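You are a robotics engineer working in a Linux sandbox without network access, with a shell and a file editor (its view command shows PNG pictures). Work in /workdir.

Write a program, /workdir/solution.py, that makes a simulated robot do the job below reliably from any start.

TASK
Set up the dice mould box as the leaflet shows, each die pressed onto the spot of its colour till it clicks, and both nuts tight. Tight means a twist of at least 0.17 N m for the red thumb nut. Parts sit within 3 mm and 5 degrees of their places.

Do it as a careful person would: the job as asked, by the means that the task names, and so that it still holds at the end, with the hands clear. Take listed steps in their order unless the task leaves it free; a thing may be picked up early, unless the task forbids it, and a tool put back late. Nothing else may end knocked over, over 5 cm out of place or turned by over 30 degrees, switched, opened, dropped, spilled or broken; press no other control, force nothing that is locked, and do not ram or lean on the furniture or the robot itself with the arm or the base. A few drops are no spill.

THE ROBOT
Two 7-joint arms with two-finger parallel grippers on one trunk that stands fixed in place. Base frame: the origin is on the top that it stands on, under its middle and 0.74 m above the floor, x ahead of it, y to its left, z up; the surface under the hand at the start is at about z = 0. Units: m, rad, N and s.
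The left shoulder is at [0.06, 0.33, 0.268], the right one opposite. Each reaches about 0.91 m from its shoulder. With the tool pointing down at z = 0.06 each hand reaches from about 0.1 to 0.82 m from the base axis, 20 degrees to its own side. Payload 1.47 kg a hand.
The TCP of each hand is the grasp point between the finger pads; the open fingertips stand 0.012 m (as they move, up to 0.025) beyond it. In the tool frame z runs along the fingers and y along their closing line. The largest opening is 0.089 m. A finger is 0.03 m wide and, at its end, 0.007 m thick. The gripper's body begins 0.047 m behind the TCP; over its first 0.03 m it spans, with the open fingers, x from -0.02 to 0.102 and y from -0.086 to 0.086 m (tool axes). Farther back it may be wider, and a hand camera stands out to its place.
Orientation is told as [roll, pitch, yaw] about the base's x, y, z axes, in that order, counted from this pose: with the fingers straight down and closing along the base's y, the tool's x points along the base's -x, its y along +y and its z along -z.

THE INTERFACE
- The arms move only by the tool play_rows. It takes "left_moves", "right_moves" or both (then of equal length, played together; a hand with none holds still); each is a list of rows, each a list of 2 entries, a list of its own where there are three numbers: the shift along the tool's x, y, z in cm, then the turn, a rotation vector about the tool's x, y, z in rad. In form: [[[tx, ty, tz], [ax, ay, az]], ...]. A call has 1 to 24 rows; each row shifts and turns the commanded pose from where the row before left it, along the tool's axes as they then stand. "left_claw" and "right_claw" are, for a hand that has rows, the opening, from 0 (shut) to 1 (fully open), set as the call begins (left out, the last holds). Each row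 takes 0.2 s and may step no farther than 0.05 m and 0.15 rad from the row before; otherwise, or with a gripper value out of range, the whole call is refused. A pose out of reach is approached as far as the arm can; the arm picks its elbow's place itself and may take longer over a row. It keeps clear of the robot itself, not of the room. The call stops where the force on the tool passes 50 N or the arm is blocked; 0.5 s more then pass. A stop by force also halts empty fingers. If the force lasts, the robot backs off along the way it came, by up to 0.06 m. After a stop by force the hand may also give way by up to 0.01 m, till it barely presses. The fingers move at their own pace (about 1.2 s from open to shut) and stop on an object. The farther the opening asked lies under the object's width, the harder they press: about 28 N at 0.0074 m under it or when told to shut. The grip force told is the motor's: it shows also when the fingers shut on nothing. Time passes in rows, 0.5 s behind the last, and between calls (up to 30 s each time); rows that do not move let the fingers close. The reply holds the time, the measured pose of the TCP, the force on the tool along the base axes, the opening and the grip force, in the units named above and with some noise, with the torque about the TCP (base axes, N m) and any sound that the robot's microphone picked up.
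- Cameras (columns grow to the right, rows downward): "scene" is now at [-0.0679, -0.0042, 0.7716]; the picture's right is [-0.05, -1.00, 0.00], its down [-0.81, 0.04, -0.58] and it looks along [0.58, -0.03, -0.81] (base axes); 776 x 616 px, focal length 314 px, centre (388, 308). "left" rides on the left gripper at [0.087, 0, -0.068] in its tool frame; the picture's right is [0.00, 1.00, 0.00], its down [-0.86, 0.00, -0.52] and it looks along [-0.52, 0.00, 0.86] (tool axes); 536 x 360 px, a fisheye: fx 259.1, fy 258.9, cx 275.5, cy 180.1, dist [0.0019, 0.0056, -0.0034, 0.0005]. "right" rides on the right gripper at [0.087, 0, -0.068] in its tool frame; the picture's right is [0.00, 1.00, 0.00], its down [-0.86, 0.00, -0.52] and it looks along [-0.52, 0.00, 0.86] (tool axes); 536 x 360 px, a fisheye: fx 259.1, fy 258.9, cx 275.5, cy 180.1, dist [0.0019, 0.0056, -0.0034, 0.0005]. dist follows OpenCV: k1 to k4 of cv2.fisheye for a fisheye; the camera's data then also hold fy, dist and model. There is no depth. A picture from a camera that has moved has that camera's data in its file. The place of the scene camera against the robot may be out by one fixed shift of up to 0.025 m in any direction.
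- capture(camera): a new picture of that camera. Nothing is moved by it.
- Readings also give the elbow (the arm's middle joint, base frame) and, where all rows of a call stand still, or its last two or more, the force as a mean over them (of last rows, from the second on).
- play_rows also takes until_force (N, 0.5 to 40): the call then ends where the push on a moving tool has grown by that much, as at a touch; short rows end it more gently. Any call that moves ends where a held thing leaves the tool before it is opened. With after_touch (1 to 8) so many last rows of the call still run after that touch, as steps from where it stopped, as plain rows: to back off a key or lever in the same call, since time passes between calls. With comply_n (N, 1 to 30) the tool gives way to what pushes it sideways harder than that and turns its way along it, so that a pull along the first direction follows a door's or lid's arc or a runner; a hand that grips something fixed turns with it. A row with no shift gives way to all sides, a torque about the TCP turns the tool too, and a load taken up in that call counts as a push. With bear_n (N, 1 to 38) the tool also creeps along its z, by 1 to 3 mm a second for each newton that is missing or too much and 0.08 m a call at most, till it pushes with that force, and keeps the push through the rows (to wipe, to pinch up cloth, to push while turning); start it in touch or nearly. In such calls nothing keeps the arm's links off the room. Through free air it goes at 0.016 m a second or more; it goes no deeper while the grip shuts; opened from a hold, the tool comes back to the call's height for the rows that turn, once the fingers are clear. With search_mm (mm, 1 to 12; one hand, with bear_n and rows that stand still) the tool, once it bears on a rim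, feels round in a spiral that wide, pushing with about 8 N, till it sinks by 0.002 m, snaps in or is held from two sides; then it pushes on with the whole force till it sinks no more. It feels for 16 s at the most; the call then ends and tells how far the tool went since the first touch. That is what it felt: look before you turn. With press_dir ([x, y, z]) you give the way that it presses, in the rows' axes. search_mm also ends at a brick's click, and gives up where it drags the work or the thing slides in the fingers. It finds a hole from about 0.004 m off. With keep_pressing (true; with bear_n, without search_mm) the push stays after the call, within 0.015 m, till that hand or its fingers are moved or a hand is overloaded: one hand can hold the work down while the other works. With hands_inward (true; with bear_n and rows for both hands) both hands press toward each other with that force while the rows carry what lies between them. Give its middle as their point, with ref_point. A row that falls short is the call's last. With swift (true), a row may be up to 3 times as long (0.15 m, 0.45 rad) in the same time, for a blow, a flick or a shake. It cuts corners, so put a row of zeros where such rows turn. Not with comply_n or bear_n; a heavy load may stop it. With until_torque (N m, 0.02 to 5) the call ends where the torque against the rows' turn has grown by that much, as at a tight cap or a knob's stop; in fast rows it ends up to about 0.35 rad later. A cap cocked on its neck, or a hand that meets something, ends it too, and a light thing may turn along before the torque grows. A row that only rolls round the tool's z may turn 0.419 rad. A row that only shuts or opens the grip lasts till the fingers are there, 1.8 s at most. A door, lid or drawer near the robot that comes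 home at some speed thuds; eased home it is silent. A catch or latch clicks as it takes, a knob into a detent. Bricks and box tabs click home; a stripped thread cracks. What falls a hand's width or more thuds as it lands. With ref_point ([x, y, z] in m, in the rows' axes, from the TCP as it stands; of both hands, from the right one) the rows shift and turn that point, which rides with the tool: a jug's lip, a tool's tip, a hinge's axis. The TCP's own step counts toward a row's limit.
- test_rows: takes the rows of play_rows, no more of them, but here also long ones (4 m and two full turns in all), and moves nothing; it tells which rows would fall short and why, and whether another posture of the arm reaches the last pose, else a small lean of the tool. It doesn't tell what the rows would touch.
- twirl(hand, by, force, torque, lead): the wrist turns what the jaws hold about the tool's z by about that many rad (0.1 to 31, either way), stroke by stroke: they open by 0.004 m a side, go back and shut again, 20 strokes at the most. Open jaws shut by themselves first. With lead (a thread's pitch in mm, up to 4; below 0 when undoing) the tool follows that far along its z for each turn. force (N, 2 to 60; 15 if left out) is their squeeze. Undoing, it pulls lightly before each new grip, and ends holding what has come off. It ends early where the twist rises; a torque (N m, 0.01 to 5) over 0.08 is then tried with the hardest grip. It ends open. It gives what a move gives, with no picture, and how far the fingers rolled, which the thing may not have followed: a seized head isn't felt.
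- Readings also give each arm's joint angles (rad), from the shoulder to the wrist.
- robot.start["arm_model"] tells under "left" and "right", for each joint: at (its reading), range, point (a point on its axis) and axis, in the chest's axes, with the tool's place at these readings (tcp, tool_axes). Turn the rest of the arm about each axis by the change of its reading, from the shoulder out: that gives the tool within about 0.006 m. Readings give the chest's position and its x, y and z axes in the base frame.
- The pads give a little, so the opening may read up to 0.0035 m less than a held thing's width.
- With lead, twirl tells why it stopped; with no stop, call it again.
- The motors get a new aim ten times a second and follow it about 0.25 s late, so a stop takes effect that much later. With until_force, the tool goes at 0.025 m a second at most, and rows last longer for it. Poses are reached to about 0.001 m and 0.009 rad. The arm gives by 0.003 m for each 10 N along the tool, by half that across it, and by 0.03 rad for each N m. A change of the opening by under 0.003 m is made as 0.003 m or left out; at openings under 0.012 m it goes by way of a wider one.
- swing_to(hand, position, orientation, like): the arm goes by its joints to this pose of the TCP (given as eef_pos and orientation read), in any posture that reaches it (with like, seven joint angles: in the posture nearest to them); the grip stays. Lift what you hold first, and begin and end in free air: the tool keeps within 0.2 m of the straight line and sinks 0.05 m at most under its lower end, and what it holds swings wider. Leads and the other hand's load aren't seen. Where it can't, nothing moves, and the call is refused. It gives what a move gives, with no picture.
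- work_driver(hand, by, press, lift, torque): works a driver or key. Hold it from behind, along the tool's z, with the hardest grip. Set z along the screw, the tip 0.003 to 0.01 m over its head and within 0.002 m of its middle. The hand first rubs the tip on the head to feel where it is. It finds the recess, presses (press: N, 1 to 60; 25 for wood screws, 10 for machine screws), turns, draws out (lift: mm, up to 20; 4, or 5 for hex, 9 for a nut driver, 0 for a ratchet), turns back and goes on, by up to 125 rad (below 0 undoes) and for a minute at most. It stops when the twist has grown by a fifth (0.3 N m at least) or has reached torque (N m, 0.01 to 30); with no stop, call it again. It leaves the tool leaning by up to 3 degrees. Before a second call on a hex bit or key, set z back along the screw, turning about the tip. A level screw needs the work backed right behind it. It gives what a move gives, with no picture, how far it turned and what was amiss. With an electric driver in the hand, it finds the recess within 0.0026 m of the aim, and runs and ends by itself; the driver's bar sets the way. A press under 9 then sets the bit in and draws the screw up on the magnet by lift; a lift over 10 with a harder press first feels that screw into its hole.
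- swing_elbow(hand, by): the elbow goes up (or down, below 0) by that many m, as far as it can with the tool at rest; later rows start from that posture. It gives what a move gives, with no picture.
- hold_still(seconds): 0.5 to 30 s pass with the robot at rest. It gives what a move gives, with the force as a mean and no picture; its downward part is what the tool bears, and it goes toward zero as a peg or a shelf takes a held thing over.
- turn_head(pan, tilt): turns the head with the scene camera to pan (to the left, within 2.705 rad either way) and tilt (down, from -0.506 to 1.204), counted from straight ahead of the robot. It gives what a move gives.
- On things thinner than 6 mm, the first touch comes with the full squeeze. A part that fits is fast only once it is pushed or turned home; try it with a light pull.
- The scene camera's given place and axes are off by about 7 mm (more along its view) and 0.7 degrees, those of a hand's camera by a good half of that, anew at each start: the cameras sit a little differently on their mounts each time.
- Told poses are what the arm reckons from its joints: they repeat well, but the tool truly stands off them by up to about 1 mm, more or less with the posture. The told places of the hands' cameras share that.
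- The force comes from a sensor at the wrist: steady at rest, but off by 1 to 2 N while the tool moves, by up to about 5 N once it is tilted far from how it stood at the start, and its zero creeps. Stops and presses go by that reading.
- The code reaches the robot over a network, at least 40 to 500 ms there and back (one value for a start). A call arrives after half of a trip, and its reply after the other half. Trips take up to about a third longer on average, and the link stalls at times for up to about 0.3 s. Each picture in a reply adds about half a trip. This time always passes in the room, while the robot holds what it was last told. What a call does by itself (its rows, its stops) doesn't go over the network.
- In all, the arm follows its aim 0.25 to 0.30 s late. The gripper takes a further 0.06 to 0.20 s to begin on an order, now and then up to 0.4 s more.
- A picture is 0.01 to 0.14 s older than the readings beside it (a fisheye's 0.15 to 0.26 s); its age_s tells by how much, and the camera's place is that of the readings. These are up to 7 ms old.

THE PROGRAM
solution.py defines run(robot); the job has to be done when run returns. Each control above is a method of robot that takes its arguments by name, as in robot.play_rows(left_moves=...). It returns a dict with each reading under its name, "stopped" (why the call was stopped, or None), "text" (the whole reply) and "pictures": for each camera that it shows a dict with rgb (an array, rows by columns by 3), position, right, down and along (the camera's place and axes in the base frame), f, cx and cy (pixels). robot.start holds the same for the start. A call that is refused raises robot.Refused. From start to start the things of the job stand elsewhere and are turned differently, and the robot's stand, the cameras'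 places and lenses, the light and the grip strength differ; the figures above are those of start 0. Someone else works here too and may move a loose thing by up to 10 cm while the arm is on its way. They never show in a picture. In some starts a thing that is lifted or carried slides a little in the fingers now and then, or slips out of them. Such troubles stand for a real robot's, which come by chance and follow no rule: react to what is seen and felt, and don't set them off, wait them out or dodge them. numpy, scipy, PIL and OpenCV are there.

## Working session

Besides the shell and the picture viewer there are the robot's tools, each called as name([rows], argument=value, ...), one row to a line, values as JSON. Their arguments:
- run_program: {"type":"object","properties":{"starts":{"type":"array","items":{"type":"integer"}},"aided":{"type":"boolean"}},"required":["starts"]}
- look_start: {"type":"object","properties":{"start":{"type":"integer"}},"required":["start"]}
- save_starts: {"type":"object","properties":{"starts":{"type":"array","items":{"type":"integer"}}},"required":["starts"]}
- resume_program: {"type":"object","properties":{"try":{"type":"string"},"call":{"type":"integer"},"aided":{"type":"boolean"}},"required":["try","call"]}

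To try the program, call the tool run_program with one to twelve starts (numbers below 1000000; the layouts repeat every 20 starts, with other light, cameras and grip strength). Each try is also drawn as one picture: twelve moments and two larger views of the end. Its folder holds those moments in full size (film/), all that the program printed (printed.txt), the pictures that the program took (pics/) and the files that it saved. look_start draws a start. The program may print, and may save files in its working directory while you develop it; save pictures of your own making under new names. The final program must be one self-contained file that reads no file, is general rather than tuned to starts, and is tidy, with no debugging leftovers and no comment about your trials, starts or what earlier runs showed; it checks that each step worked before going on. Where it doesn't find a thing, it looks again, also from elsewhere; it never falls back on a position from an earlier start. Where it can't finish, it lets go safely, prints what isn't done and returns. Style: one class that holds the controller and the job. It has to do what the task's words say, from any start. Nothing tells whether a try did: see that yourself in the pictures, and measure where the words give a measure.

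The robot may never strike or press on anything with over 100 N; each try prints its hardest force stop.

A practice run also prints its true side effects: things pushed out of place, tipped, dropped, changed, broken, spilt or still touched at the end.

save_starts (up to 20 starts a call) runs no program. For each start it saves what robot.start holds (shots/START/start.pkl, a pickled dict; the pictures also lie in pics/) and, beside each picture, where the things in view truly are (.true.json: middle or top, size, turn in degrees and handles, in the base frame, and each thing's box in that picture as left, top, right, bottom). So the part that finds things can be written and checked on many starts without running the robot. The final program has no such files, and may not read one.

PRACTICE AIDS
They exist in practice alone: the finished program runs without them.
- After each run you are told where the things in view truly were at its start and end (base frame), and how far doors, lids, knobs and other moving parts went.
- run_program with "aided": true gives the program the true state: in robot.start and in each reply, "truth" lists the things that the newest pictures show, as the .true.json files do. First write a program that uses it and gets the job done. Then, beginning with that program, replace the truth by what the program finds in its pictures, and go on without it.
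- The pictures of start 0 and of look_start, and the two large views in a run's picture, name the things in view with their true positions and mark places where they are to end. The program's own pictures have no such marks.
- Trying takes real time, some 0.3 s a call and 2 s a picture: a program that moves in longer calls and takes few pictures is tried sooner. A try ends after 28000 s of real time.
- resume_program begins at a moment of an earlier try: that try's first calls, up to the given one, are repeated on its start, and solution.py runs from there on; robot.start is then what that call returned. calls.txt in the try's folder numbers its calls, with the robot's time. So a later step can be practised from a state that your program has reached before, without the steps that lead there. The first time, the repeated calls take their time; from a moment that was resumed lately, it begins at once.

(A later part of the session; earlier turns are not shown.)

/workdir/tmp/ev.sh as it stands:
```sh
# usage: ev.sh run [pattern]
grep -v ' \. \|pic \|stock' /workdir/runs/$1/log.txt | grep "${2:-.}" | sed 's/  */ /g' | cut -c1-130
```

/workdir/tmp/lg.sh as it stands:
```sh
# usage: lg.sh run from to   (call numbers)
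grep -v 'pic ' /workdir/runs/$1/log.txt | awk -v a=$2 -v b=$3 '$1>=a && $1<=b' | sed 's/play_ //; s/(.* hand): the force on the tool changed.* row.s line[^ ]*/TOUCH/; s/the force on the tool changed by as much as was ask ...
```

```bash
cd /workdir; sh tmp/ev.sh 018_start0 'put_in\|load\|feel_top ->\|lower_in ->\|!!\|inspect\|set_down' | cut -c1-120
```

```text
 79 124.7 inspect green 0.88 [-0.2 0.3 -0.3] truth [ 0.6 -0.7 -0.4]
 85 135.2 load green 1 0.81 seen 0.59 [ 0.3 0.2 0. 7.4 -2.4 -18.5] truth [0.1 0.2 0.4]
 89 142.8 load green 2 0.69 seen 0.75 [ 0.2 0.1 0.1 1.4 0.9 -5.2] truth [0.2 0.1 0.3]
 98 162.8 put_in left green
 101 167.8 load green 1 0.71 seen 0.76 [ 0.1 -0.1 0. 6.6 -15.2 6.5] truth [-0.1 0.2 0.1]
 104 174.7 lower_in -> True
 113 186.4 inspect yellow 0.78 [-0. 0.1 0.3] truth [ 0.7 -0. 0.3]
 119 198.4 load yellow 1 0.87 seen 0.75 [ 0.6 0.3 -0. -4.7 -12.2 5.8] truth [ 0.8 -0.5 0.1]
 123 204.1 load yellow 2 0.76 seen 0.83 [ 0.2 -0.2 -0.2 7.6 3.4 6.1] truth [ 0.7 -0.6 -0.1]
 133 225.7 put_in right yellow
 136 232.1 load yellow 1 0.53 seen 0.55 [ -1.2 0.5 -0. -42.7 -5.1 -2.5] truth [0.4 0.3 0.9]
 142 249.7 lower_in -> True
 152 262.8 inspect orange 0.86 [0.1 0.2 0.3] truth [ 0.7 -0.7 -0.7]
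 158 273.9 load orange 1 0.82 seen 0.63 [ 0. -0.1 0.1 -27.9 -6.1 1.9] truth [ 0.1 -0.6 -0.9]
 162 281.2 load orange 2 0.74 seen 0.76 [-0.3 0. 0.1 13.1 1.4 2.8] truth [ 0.1 0.3 -0.6]
 172 300.9 put_in left orange
 175 305.6 load orange 1 0.57 seen 0.61 [ 0.9 0.1 0. 0.5 -27.9 -3.8] truth [ 0. -0. 0.2]
 179 313.8 lower_in -> True
 192 336.8 inspect red 0.57 [ 0.6 0. -0.1] truth [ 1.5 0.2 -1.6]
 198 349.4 load red 1 0.62 seen 0.77 [ 0.2 -0.3 -0. 11.3 -11.3 15. ] truth [ 0.6 0.4 -0.7]
 203 359.4 load red 2 0.59 seen 0.85 [ 0.1 -0.1 -0. -5.7 5.8 -16.1] truth [ 0.9 0.4 -1. ]
 211 375.1 put_in left red
 214 382.3 load red 1 0.32 seen 0.75 [ 0.2 1. 0. -60.6 -5.3 -6.6] truth [-0.3 -0.5 0.6]
 217 389.3 lower_in -> True
 227 403.8 feel_top -> -0.00010000000000000286
 238 422.0 inspect purple 0.80 [-0.1 0.4 -0.6] truth 
 244 435.8 load purple 1 0.64 seen 0.58 [ 0.7 -0.4 0. -13. 0.1 7.3] truth 
 249 445.5 load purple 2 0.56 seen 0.73 [ 0.4 -0.5 0.3 24.6 17.9 15. ] truth 
 257 461.9 put_in left purple
 260 468.3 load purple 1 0.67 seen 0.66 [ 1.2 0. 0. -5.3 -11.5 0.7] truth 
 263 475.2 lower_in -> True
 273 490.0 feel_top -> -0.0005000000000000004
 285 511.4 inspect blue 0.78 [-0.2 0.6 -0.2] truth [ 0.9 -0. 0.7]
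 292 527.4 load blue 1 0.80 seen 0.55 [ 0. -0.2 0. -21.5 11.3 12.8] truth [ 0.8 0.1 -0.3]
 296 533.1 load blue 2 0.67 seen 0.74 [ 0.2 0.2 -0. -23.8 9.7 -1.5] truth [ 0.6 0.1 -0.6]
 305 554.6 put_in left blue
 308 560.8 load blue 1 0.54 seen 0.70 [ 0.2 -0.1 -0. 11.5 -3.1 10.1] truth [ 0.5 -0.4 -0.1]
 311 567.8 lower_in -> True
 322 585.3 inspect pink 0.57 [-0.3 -0.3 0.1] truth [ 1.3 -0.2 -0.4]
 328 598.0 load pink 1 0.03 seen 0.27 [ 0.1 -0. 0. -0. 1.1 0.9] truth [-0.2 -0.7 0.1]
 332 606.3 load pink 2 0.40 seen 0.57 [ 1. -0.1 -0.5 28.5 -4.1 -26.5] truth [0.2 0.3 0.4]
 341 620.8 put_in left pink
 344 626.8 load pink 1 0.70 seen 0.79 [-0.7 0.1 0. -3.6 -2.9 17.1] truth [ 1.2 0.3 -0. ]
 346 633.1 lower_in -> True
 356 648.2 feel_top -> -0.0002999999999999947
 365 659.2 inspect post 0.69 [ 0.4 -0.8 -0.1] truth [0.3 0.2 0.9]
 368 665.9 put_in left post
 371 671.5 load post 1 0.80 seen 0.52 [ 0.2 -0.3 -0. 6.7 -18.3 -1.1] truth [1. 0.3 1. ]
 376 679.2 lower_in -> True
 381 687.0 feel_top -> -0.0010999999999999899
 385 691.8 inspect post 0.71 [ 1.6 0.1 -0.2] truth [ 0.8 -0.2 0.9]
 388 698.7 put_in left post
 389 701.3 !! put_in stopped in row 9 (left hand): the held thing left the tool; the commanded pose is now the measured 
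 389 701.3 !! fill stopped in row 9 (left hand): the held thing left the tool; the commanded pose is now the measured on
 427 758.9 inspect post 0.68 [ 0.4 -0.2 0. ] truth [-0.2 -0.4 0.8]
 430 765.6 put_in left post
 431 767.9 !! put_in stopped in row 5 (left hand): the held thing left the tool; the commanded pose is now the measured 
 431 767.9 !! fill stopped in row 5 (left hand): the held thing left the tool; the commanded pose is now the measured on
 468 823.8 inspect post 0.79 [ 0.6 -0.3 0.1] truth [0.2 0. 0.7]
 471 831.1 put_in left post
 474 835.5 load post 1 0.80 seen 0.52 [ 0.4 0.1 -0. -1.4 -25.3 0.5] truth [ 0.6 -0.1 0.2]
 479 859.9 lower_in -> True
 484 868.6 feel_top -> -0.0010999999999999899
 488 875.4 inspect post 0.74 [ 0.5 -0.3 0. ] truth [-0.3 0.4 0.1]
 493 885.0 set_down left
 500 901.0 inspect post 0.80 [-1.9 1.3 -1.4] truth [ 0.8 -0. 0.2]
 506 912.6 load post 1 0.63 seen 0.53 [ 0.3 0.3 0.1 3. 22.4 5.4] truth [ 0.7 -0.1 0.5]
 510 919.0 load post 2 0.51 seen 0.71 [-0.2 -0.1 0.3 0.7 -2.8 -2. ] truth [ 0.7 -0.9 0.1]
 519 939.8 put_in right post
 522 946.9 load post 1 0.86 seen 0.41 [ -0. -0.3 -0. 7.1 -17.9 -1.7] truth [0.4 0.4 1. ]
 526 957.4 lower_in -> True
 531 965.7 feel_top -> -0.0010999999999999899
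 535 971.2 inspect post 0.65 [ 0.5 -0.5 -0.2] truth [ 0.2 -0.2 0.1]
 541 982.2 load post 1 0.73 seen 0.65 [-1.2 -0.3 -0. -1.1 9.2 -1. ] truth [1. 0.6 0.5]
 545 988.2 load post 2 0.49 seen 0.78 [ 0.3 -0.2 -0.8 -1.6 -27.5 1.2] truth [1. 0.8 0.5]
 554 1010.6 put_in left post
 558 1019.5 load post 1 0.76 seen 0.52 [-1.3 0.1 -0. -0.8 8.2 0.1] truth [ 0.9 -1.1 1.5]
 565 1031.1 lower_in -> True
 570 1039.6 feel_top -> -0.0010999999999999899
 574 1044.2 inspect long wall 0.80 [0.3 3.7 2. ] truth [ 0.4 -4.3 -1.2]
 577 1050.7 put_in left long wall
 580 1058.1 load long wall 1 0.77 seen 0.40 [ 0.8 -0.2 0. -2.4 -42.7 -1.7] truth [ 3.9 1.1 -7.9]
 589 1098.2 lower_in -> False
 592 1101.0 load long wall 1 0.79 seen 0.41 [ 0.6 0.1 0. -7.9 -1.9 5.6] truth [ 6.3 2.5 -4.9]
 600 1164.6 lower_in -> False
 603 1167.9 load long wall 1 0.85 seen 0.41 [ -0. -0.1 0. -1. -18.1 -6. ] truth [ 4.4 1.3 -4.5]
 611 1214.2 lower_in -> False
 612 1216.2 !! put_in the long wall part does not go into its seat
 612 1216.2 !! fill the long wall part does not go into its seat
 613 1217.7 set_down left
 685 1329.9 inspect long wall 0.82 [-0. -4.1 1.1] truth [ 0.9 3.4 -0.4]
 688 1336.6 put_in left long wall
 691 1341.9 load long wall 1 0.87 seen 0.42 [ 2.4 -0.2 0. -1.9 24. 2.1] truth [ 0.5 -0.5 -0.3]
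 698 1376.0 lower_in -> False
 701 1379.3 load long wall 1 0.91 seen 0.42 [ 0.9 -0.2 -0. 12.4 -27. 2.7] truth [ 0.1 -0.6 -0.2]
 708 1408.7 lower_in -> True
 713 1416.4 feel_top -> 0.0031999999999999945
 714 1417.5 !! put_in the long wall part is not home
 714 1417.5 !! fill the long wall part is not home
 751 1473.2 inspect long wall 0.35 [ 0.3 -7.6 2.4] truth [ 57.6 -412.8 15.7]
 754 1480.6 put_in left long wall
 757 1486.2 load long wall 1 0.55 seen 0.24 [-2.5 -0.2 -5.2 7.9 11.9 -6.9] truth [ 6.2 3.5 -66.6]
 758 1488.5 lower_in -> False
 761 1490.7 load long wall 1 0.57 seen 0.26 [ 0.8 -0.1 -0. 8.2 30. -0.7] truth [ -1. -1.9 -63.9]
 762 1492.7 lower_in -> False
 765 1495.0 load long wall 1 0.56 seen 0.26 [ 0.6 -0.1 -0. 10.6 18.3 -0.2] truth [ -2.4 -1.9 -63.9]
 766 1497.2 lower_in -> False
 767 1498.2 !! put_in the long wall part does not go into its seat
 767 1498.2 !! fill the long wall part does not go into its seat
 768 1499.7 set_down left
```

```bash
cd /workdir; sh tmp/lg.sh 018_start0 570 614 170; sh tmp/lg.sh 018_start0 682 714 170
```

```text
 570 1039.6 . l 12 force=3 [565.8 85.5 88.2] F [-0.2 0.2 0.6] w0.0 row 12 (left hand): TOUCH
 570 1039.6 feel_top -> -0.0010999999999999899
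 571 1040.8 . l 2 [565.4 85.1 118.4] F [-0.4 0.4 -0.1] w0.0 
 571 1040.8 fill long wall
 571 1040.8 choose long wall left True 1.0 [488.3 274.6 64.6] open 20
 572 1042.9 . l 6 _claw=0.22 [487.2 275.3 114.8] F [-0.5 0.4 -0.3] w20.2 
 574 1044.2 inspect long wall 0.80 [0.3 3.7 2. ] truth [ 0.4 -4.3 -1.2]
 574 1044.2 choose long wall left True 0.7 [488.6 278.3 66.6] open 20
 575 1045.9 . l 1 _claw=0.22 [488.2 278.2 106.7] F [-0.3 0.1 0.1] w20.2 
 576 1049.3 . l 13 force=5 [487.9 278.3 66.2] F [-0.2 0.6 0.1] w20.2 
 577 1050.7 . l 1 _claw=0 [488. 278.3 66.4] F [-0.2 0.5 0.2] w4.0 
 577 1050.7 put_in left long wall
 578 1056.9 . l 24 [545.2 -30.5 141.9] F [-0.3 0.6 -0.4] w4.0 
 580 1058.1 base True 0.96 [ 0.1 0.2 -0. ] -0.6
 580 1058.1 load long wall 1 0.77 seen 0.40 [ 0.8 -0.2 0. -2.4 -42.7 -1.7] truth [ 3.9 1.1 -7.9]
 580 1058.1 lower_in left 0.05
 581 1060.4 . l 5 force=5 [544.4 -31.8 130.3] F [-1. 0.6 3. ] w4.0 
 582 1061.4 . l 1 [544.4 -31.5 130.3] F [-0.9 -0.3 3.4] w4.0 
 583 1062.3 . l 1 [544.5 -31.3 129.8] F [-1.5 0.1 4.5] w4.0 
 584 1064.1 . l 9 force=4 [545. -31.6 129.1] F [-0.3 0.4 1. ] w4.0 row 5 (left hand): TOUCH
 585 1081.0 . l 2 ear_n=8 ch_mm=3 [545.4 -29.2 118.5] F [-1.3 -0.1 7.2] w4.0 row 2 (left hand): SANK; the commanded pose is now th 
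 586 1082.5 . l 20 force=5 [545.8 -29.6 118. ] F [-0.2 0.3 0.9] w4.0 row 4 (left hand): TOUCH
 587 1087.5 . l 2 ear_n=8 ch_mm=3 [545.4 -31. 105.7] F [-1.8 -0.2 5.7] w4.0 row 2 (left hand): SANK; the commanded pose is now th 
 588 1089.0 . l 15 force=5 [545.7 -31.8 105.2] F [-0.5 0.1 0.7] w4.0 row 4 (left hand): TOUCH
 589 1098.2 . l 2 ear_n=8 ch_mm=3 [545.9 -26.4 100.5] F [-1.1 0.1 7.4] w4.0 row 2 (left hand): SANK; the commanded pose is now th 
 589 1098.2 lower_in -> False
 590 1099.8 . l 4 [543.8 -31.4 142. ] F [-0.2 0.4 -0.2] w4.0 
 592 1101.0 base True 0.95 [-0. -0. -0.] 0.0
 592 1101.0 load long wall 1 0.79 seen 0.41 [ 0.6 0.1 0. -7.9 -1.9 5.6] truth [ 6.3 2.5 -4.9]
 592 1101.0 lower_in left 0.05
 593 1103.3 . l 5 force=5 [543.8 -31.7 129.2] F [-0.3 0.5 -0.3] w4.0 
 594 1106.1 . l 9 force=4 [544.1 -31.8 116.5] F [-0.5 0.4 -0.2] w4.0 
 595 1109.5 . l 19 force=5 [543.9 -31.5 91.1] F [-0.2 -0.1 0.5] w4.0 row 14 (left hand): TOUCH
 596 1127.0 . l 2 ear_n=8 ch_mm=3 [540.3 -32.5 84.4] F [-0.3 0.1 7.4] w4.0 
 597 1128.4 . l 6 force=5 [539.8 -32.8 84.3] F [-0.4 -0.9 1. ] w4.0 row 4 (left hand): TOUCH
 598 1145.8 . l 2 ear_n=8 ch_mm=3 [542.6 -31.6 79.5] F [1.1 0.3 7.5] w4.0 
 599 1147.2 . l 4 force=5 [541.6 -31.7 79.7] F [ 0. -0.4 0.6] w4.0 row 3 (left hand): TOUCH
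 600 1164.6 . l 2 ear_n=8 ch_mm=3 [542.2 -32.2 79. ] F [0.7 0.3 7.7] w4.0 
 600 1164.6 lower_in -> False
 601 1166.6 . l 6 [545.3 -28.7 136. ] F [-0.2 0.6 -0.2] w4.0 
 603 1167.9 base True 0.96 [-0.4 0.2 0. ] -0.7
 603 1167.9 load long wall 1 0.85 seen 0.41 [ -0. -0.1 0. -1. -18.1 -6. ] truth [ 4.4 1.3 -4.5]
 603 1167.9 lower_in left 0.05
 604 1169.7 . l 3 force=5 [542.7 -31.6 128.4] F [-0.3 0.5 0. ] w4.0 
 605 1170.6 . l 1 [542.7 -31.5 129.8] F [ 0. 0.5 -0.1] w4.0 
 606 1171.6 . l 1 [543.3 -31.7 128.3] F [-0.1 0.5 -0.3] w4.0 
 607 1174.1 . l 9 force=4 [543.5 -31.6 116.5] F [-0.3 0.7 -0.1] w4.0 
 608 1178.0 . l 19 force=5 [542.9 -31.9 86.7] F [-0.2 1. 0.9] w4.0 row 16 (left hand): TOUCH
 609 1195.4 . l 2 ear_n=8 ch_mm=3 [541.7 -33. 82.6] F [0.2 0.2 7.6] w4.0 
 610 1196.8 . l 5 force=5 [541.9 -33.5 82.6] F [-0.5 0.9 1. ] w4.0 row 3 (left hand): TOUCH
 611 1214.2 . l 2 ear_n=8 ch_mm=3 [543.6 -36.1 81.7] F [-0.1 1.6 7.8] w4.3 
 611 1214.2 lower_in -> False
 612 1216.2 . l 6 [543.4 -30.3 137.4] F [ 0. 0.4 -0.5] w4.0 
 612 1216.2 !! put_in the long wall part does not go into its seat
 612 1216.2 !! fill the long wall part does not go into its seat
 612 1216.2 free_hands
 613 1217.7 . l 4 [541.1 -31.5 177.6] F [ 0. 0.5 -0.4] w4.0 
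 613 1217.7 set_down left
 614 1223.2 . l 21 [ 554.5 -149.9 74.6] F [-0.5 0.8 -0.1] w4.0 
 682 1322.8 . r 1 [ 305.6 -535.3 339.6] F [ 0.1 0.1 -0.1] w0.0 
 682 1322.8 base True 0.41 [-0. -0.1 -0. ] -0.1
 682 1322.8 stock frame [ 435 -300 6] 0.82 z1.0 | long wall [ 582 -154 2] 0.78 z0.0 | long wall [432 276 29] 0.80 z1.0 | short wall [491 409 28] 0.92 z1.0 | short wall [4
 682 1322.8 fill long wall
 682 1322.8 choose long wall left True 1.4 [432.1 275.7 64.7] open 20
 683 1328.6 . l 10 _claw=0.22 [431.9 275.4 114.8] F [-0.3 0.7 0. ] w20.2 
 685 1329.9 inspect long wall 0.82 [-0. -4.1 1.1] truth [ 0.9 3.4 -0.4]
 685 1329.9 choose long wall left True 0.8 [432.1 271.6 65.8] open 20
 686 1331.5 . l 1 _claw=0.22 [432. 271.3 105.7] F [-0.1 0.8 0.2] w20.2 
 687 1334.9 . l 13 force=5 [432. 270.9 65.4] F [-0.3 0.4 -0.1] w20.2 
 688 1336.6 . l 1 _claw=0 [432. 271.1 65.5] F [-0.1 0.7 -0. ] w4.0 
 688 1336.6 put_in left long wall
 689 1340.7 . l 14 [544.4 -30.7 141.7] F [-0.3 0.4 -0.3] w4.0 
 691 1341.9 base True 0.96 [ 0. 0.3 -0. ] -1.3
 691 1341.9 load long wall 1 0.87 seen 0.42 [ 2.4 -0.2 0. -1.9 24. 2.1] truth [ 0.5 -0.5 -0.3]
 691 1341.9 lower_in left 0.05
 692 1344.2 . l 5 force=5 [543.5 -31.3 128.1] F [-0.2 0.7 -0.2] w4.0 
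 693 1345.2 . l 1 [543.8 -31.3 129.4] F [-0.1 0.5 -0.2] w4.0 
 694 1347.8 . l 9 force=4 [543.4 -31.9 116.1] F [-0.2 0.8 -0.3] w4.0 
 695 1351.5 . l 19 force=5 [543.6 -32.6 89.4] F [-0.6 0.1 0.6] w4.0 row 14 (left hand): TOUCH
 696 1357.2 . l 2 ear_n=8 ch_mm=3 [540.1 -36.4 79.1] F [-1.5 -0.9 6.1] w4.0 row 2 (left hand): SANK; the commanded pose is now th 
 697 1358.6 . l 3 force=5 [540.2 -36.9 79.1] F [-0.9 0.4 0.6] w4.0 row 3 (left hand): TOUCH
 698 1376.0 . l 2 ear_n=8 ch_mm=3 [541.6 -37.5 78.2] F [-1.8 1.4 7.5] w4.3 
 698 1376.0 lower_in -> False
 699 1378.0 . l 6 [546.5 -29.3 137.3] F [-0.5 0.5 -0.5] w4.0 
 701 1379.3 base True 0.97 [ 0.1 0. -0. ] -1.2
 701 1379.3 load long wall 1 0.91 seen 0.42 [ 0.9 -0.2 -0. 12.4 -27. 2.7] truth [ 0.1 -0.6 -0.2]
 701 1379.3 lower_in left 0.05
 702 1381.2 . l 3 force=5 [542.9 -32.5 130.2] F [-0.3 0.5 -0.3] w4.0 
 703 1382.2 . l 1 [542.9 -31.1 128.6] F [-0.2 0.5 -0.4] w4.0 
 704 1383.2 . l 1 [543. -32.5 128.8] F [-0.2 0.3 -0.3] w4.0 
 705 1385.8 . l 9 force=4 [542.4 -32.2 116.6] F [-0.4 0.4 -0.2] w4.0 
 706 1389.9 . l 19 force=5 [542.2 -33.2 81.5] F [-0.4 0.6 0.3] w4.0 row 17 (left hand): TOUCH
 707 1407.3 . l 2 ear_n=8 ch_mm=3 [542.9 -32.4 76.2] F [-0.7 1.5 7.4] w4.0 
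 708 1408.7 . l 3 force=5 [543.1 -32.4 76.2] F [-1.2 -0.1 0.3] w4.0 row 3 (left hand): TOUCH
 708 1408.7 lower_in -> True
 709 1409.9 . l 1 _claw=0.13 [543.5 -30.5 76.1] F [-0.5 0.3 0.1] w11.9 
 710 1411.3 . l 3 [541.5 -31.7 110.6] F [-0.2 0.6 -0.1] w11.9 
 710 1411.3 feel_top left 0.0
 711 1412.7 . l 1 _claw=0 [548.7 -27.2 101.6] F [-0.4 0.5 0.2] w0.0 
 712 1413.7 . l 1 _claw=0 [548.8 -27.3 101.6] F [-0.2 0.5 0. ] w0.0 
 713 1416.4 . l 12 force=3 [549. -27.7 92.6] F [-0.3 0.5 1. ] w0.0 row 9 (left hand): TOUCH
 713 1416.4 feel_top -> 0.0031999999999999945
 714 1417.5 . l 2 [548.5 -27.3 122.5] F [-0.1 0.3 0. ] w0.0 
 714 1417.5 !! put_in the long wall part is not home
 714 1417.5 !! fill the long wall part is not home
 714 1417.5 free_hands
```

```bash
cd /workdir; sh tmp/ev.sh 018_start11 'load\|feel_top ->\|lower_in ->\|!!\|inspect\|set_down\|choose' | cut -c1-120 | tail -32;  sh tmp/lg.sh 018_start11 578 595 200
```

```text
 504 995.5 inspect post 0.76 [-0.4 -0.1 -0.1] truth [ 0.1 -1.2 0.8]
 504 995.5 choose post left True 0.1 [541.9 367.2 63.1] open 36
 510 1009.3 load post 1 0.82 seen 0.51 [ 0.5 -0.1 -0. 2.4 -20.8 -0.3] truth [ 0.1 -0.1 0.8]
 515 1019.4 lower_in -> True
 520 1027.9 feel_top -> -0.0011999999999999927
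 521 1029.2 choose post left True 0.6 [572.4 262.6 63.2] open 36
 524 1033.1 inspect post 0.82 [-0.4 -0.4 -0. ] truth [ 0. -0.3 0.8]
 524 1033.1 choose post left True 0.2 [572. 262.3 63.1] open 36
 530 1046.4 load post 1 0.80 seen 0.50 [ 0.7 -0.1 0. 4.5 -25.8 -1. ] truth [-0.3 -0.4 0.7]
 535 1056.3 lower_in -> True
 540 1064.7 feel_top -> -0.0013999999999999846
 541 1065.8 choose long wall left True 0.8 [451.7 151.2 63.1] open 20
 544 1070.3 inspect long wall 0.96 [0.1 5.1 2.2] truth [ 0.2 -6.3 0.1]
 544 1070.3 choose long wall left True 0.3 [451.8 156.3 65.3] open 20
 550 1081.5 load long wall 1 0.66 seen 0.40 [ 1.8 0.3 -0. 7.1 52.6 -0.6] truth [ 2.9 -1.7 0.3]
 556 1104.7 lower_in -> True
 561 1113.7 feel_top -> -0.0019000000000000128
 562 1114.9 choose long wall left True 0.8 [508.4 151.3 64.5] open 20
 565 1118.8 inspect long wall 0.95 [-0.5 4.5 1.3] truth [ 0.1 -5.8 -0.4]
 565 1118.8 choose long wall left True 0.3 [507.9 155.8 65.8] open 20
 571 1131.2 load long wall 1 0.75 seen 0.42 [ 2.6 -0.1 -0. -1.3 80.4 4.9] truth [ 0.5 -0.9 -1. ]
 578 1161.6 lower_in -> True
 583 1170.3 feel_top -> -0.00180000000000001
 584 1171.7 choose short wall left True 7.0 [508.3 285.9 64.1] open 20
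 587 1176.6 inspect short wall 0.86 [-0.6 -1.3 1.3] truth [0.3 0.4 0. ]
 587 1176.6 choose short wall left True 6.3 [507.7 284.6 65.4] open 20
 591 1188.5 !! hand_over stopped in row 19 (left hand): the arm was blocked; the commanded pose is now the measured one
 591 1188.5 !! fill stopped in row 19 (left hand): the arm was blocked; the commanded pose is now the measured one
 592 1189.7 !! free_hands stopped in row 2 (left hand): the arm was blocked (forearm on something outside); the commande
 593 1190.9 !! free_hands stopped in row 2 (left hand): the arm was blocked (forearm on something outside); the commande
 594 1192.0 !! free_hands stopped in row 3 (left hand): the arm was blocked; the commanded pose is now the measured one
 595 1193.2 !! free_hands stopped in row 2 (left hand): the arm was blocked; the commanded pose is now the measured one
 578 1161.6 . l 1 force=5 [ 518.2 -166.2 74.6] F [ 0.7 -0.4 0.9] w4.1 row 1 (left hand): TOUCH
 578 1161.6 lower_in -> True
 579 1163.0 . l 1 _claw=0.13 [ 518.3 -166.2 74.5] F [ 0.7 -0.5 0.4] w11.8 
 580 1164.4 . l 3 [ 518.9 -165.6 110.1] F [ 0.8 -0.6 0.2] w11.8 
 580 1164.4 feel_top left 0.0
 581 1166.0 . l 1 _claw=0 [ 523.6 -170.2 101.6] F [ 1.2 -0.5 0.4] w0.0 
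 582 1166.9 . l 1 _claw=0 [ 523.5 -170.2 101.5] F [ 1.1 -0.6 0.3] w0.0 
 583 1170.3 . l 12 force=3 [ 524.2 -170.6 87.6] F [ 0.9 -0.4 1.2] w0.0 row 12 (left hand): TOUCH
 583 1170.3 feel_top -> -0.00180000000000001
 584 1171.7 . l 2 [ 523.2 -170.6 117.4] F [ 0.8 -0.7 0.1] w0.0 
 584 1171.7 fill short wall
 584 1171.7 choose short wall left True 7.0 [508.3 285.9 64.1] open 20
 585 1175.3 . l 13 _claw=0.22 [507. 286.6 112.3] F [ 0.8 -0.2 0.5] w20.0 
 587 1176.6 inspect short wall 0.86 [-0.6 -1.3 1.3] truth [0.3 0.4 0. ]
 587 1176.6 choose short wall left True 6.3 [507.7 284.6 65.4] open 20
 588 1178.3 . l 1 _claw=0.22 [506.9 285.1 103.9] F [ 1. -0.7 0.6] w20.0 
 589 1181.7 . l 13 force=5 [506.9 284.9 64. ] F [ 1.1 -0.7 0.5] w20.0 
 590 1183.4 . l 1 _claw=0 [506.9 285. 63.9] F [ 1.3 -0.6 0.6] w4.1 
 590 1183.4 meeting ('7.9', array([490. , 483.9, 109.7]), array([-0., -1., 0.])) cpu 0.6
 590 1183.4 hand_over left 
 591 1188.5 . l 23 [497.7 426.6 110.7] F [-1.2 1. 0.9] w4.1 row 19 (left hand): the arm was blocked; the commanded pose is now the measured one 
 591 1188.5 !! hand_over row 19 (left hand): the arm was blocked; the commanded pose is now the measured one
 591 1188.5 !! fill row 19 (left hand): the arm was blocked; the commanded pose is now the measured one
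 591 1188.5 free_hands
 592 1189.7 . l 4 [497.8 425.7 112.5] F [-1.3 1. 1.1] w4.1 row 2 (left hand): the arm was blocked (forearm on something outside); the commanded pose is now th 
 592 1189.7 !! free_hands row 2 (left hand): the arm was blocked (forearm on something outside); the commanded pose is now the measured one
 592 1189.7 free_hands
 593 1190.9 . l 4 [497.2 425. 113.8] F [-1.2 1. 1.2] w4.1 row 2 (left hand): the arm was blocked (forearm on something outside); the commanded pose is now th 
 593 1190.9 !! free_hands row 2 (left hand): the arm was blocked (forearm on something outside); the commanded pose is now the measured one
 593 1190.9 free_hands
 594 1192.0 . l 4 [497.1 424. 115.5] F [-1.1 1. 0.9] w4.1 row 3 (left hand): the arm was blocked; the commanded pose is now the measured one 
 594 1192.0 !! free_hands row 3 (left hand): the arm was blocked; the commanded pose is now the measured one
 594 1192.0 free_hands
 595 1193.2 . l 4 [497.2 423.6 116.8] F [-1.4 0.9 1. ] w4.1 row 2 (left hand): the arm was blocked; the commanded pose is now the measured one 
 595 1193.2 !! free_hands row 2 (left hand): the arm was blocked; the commanded pose is now the measured one
```

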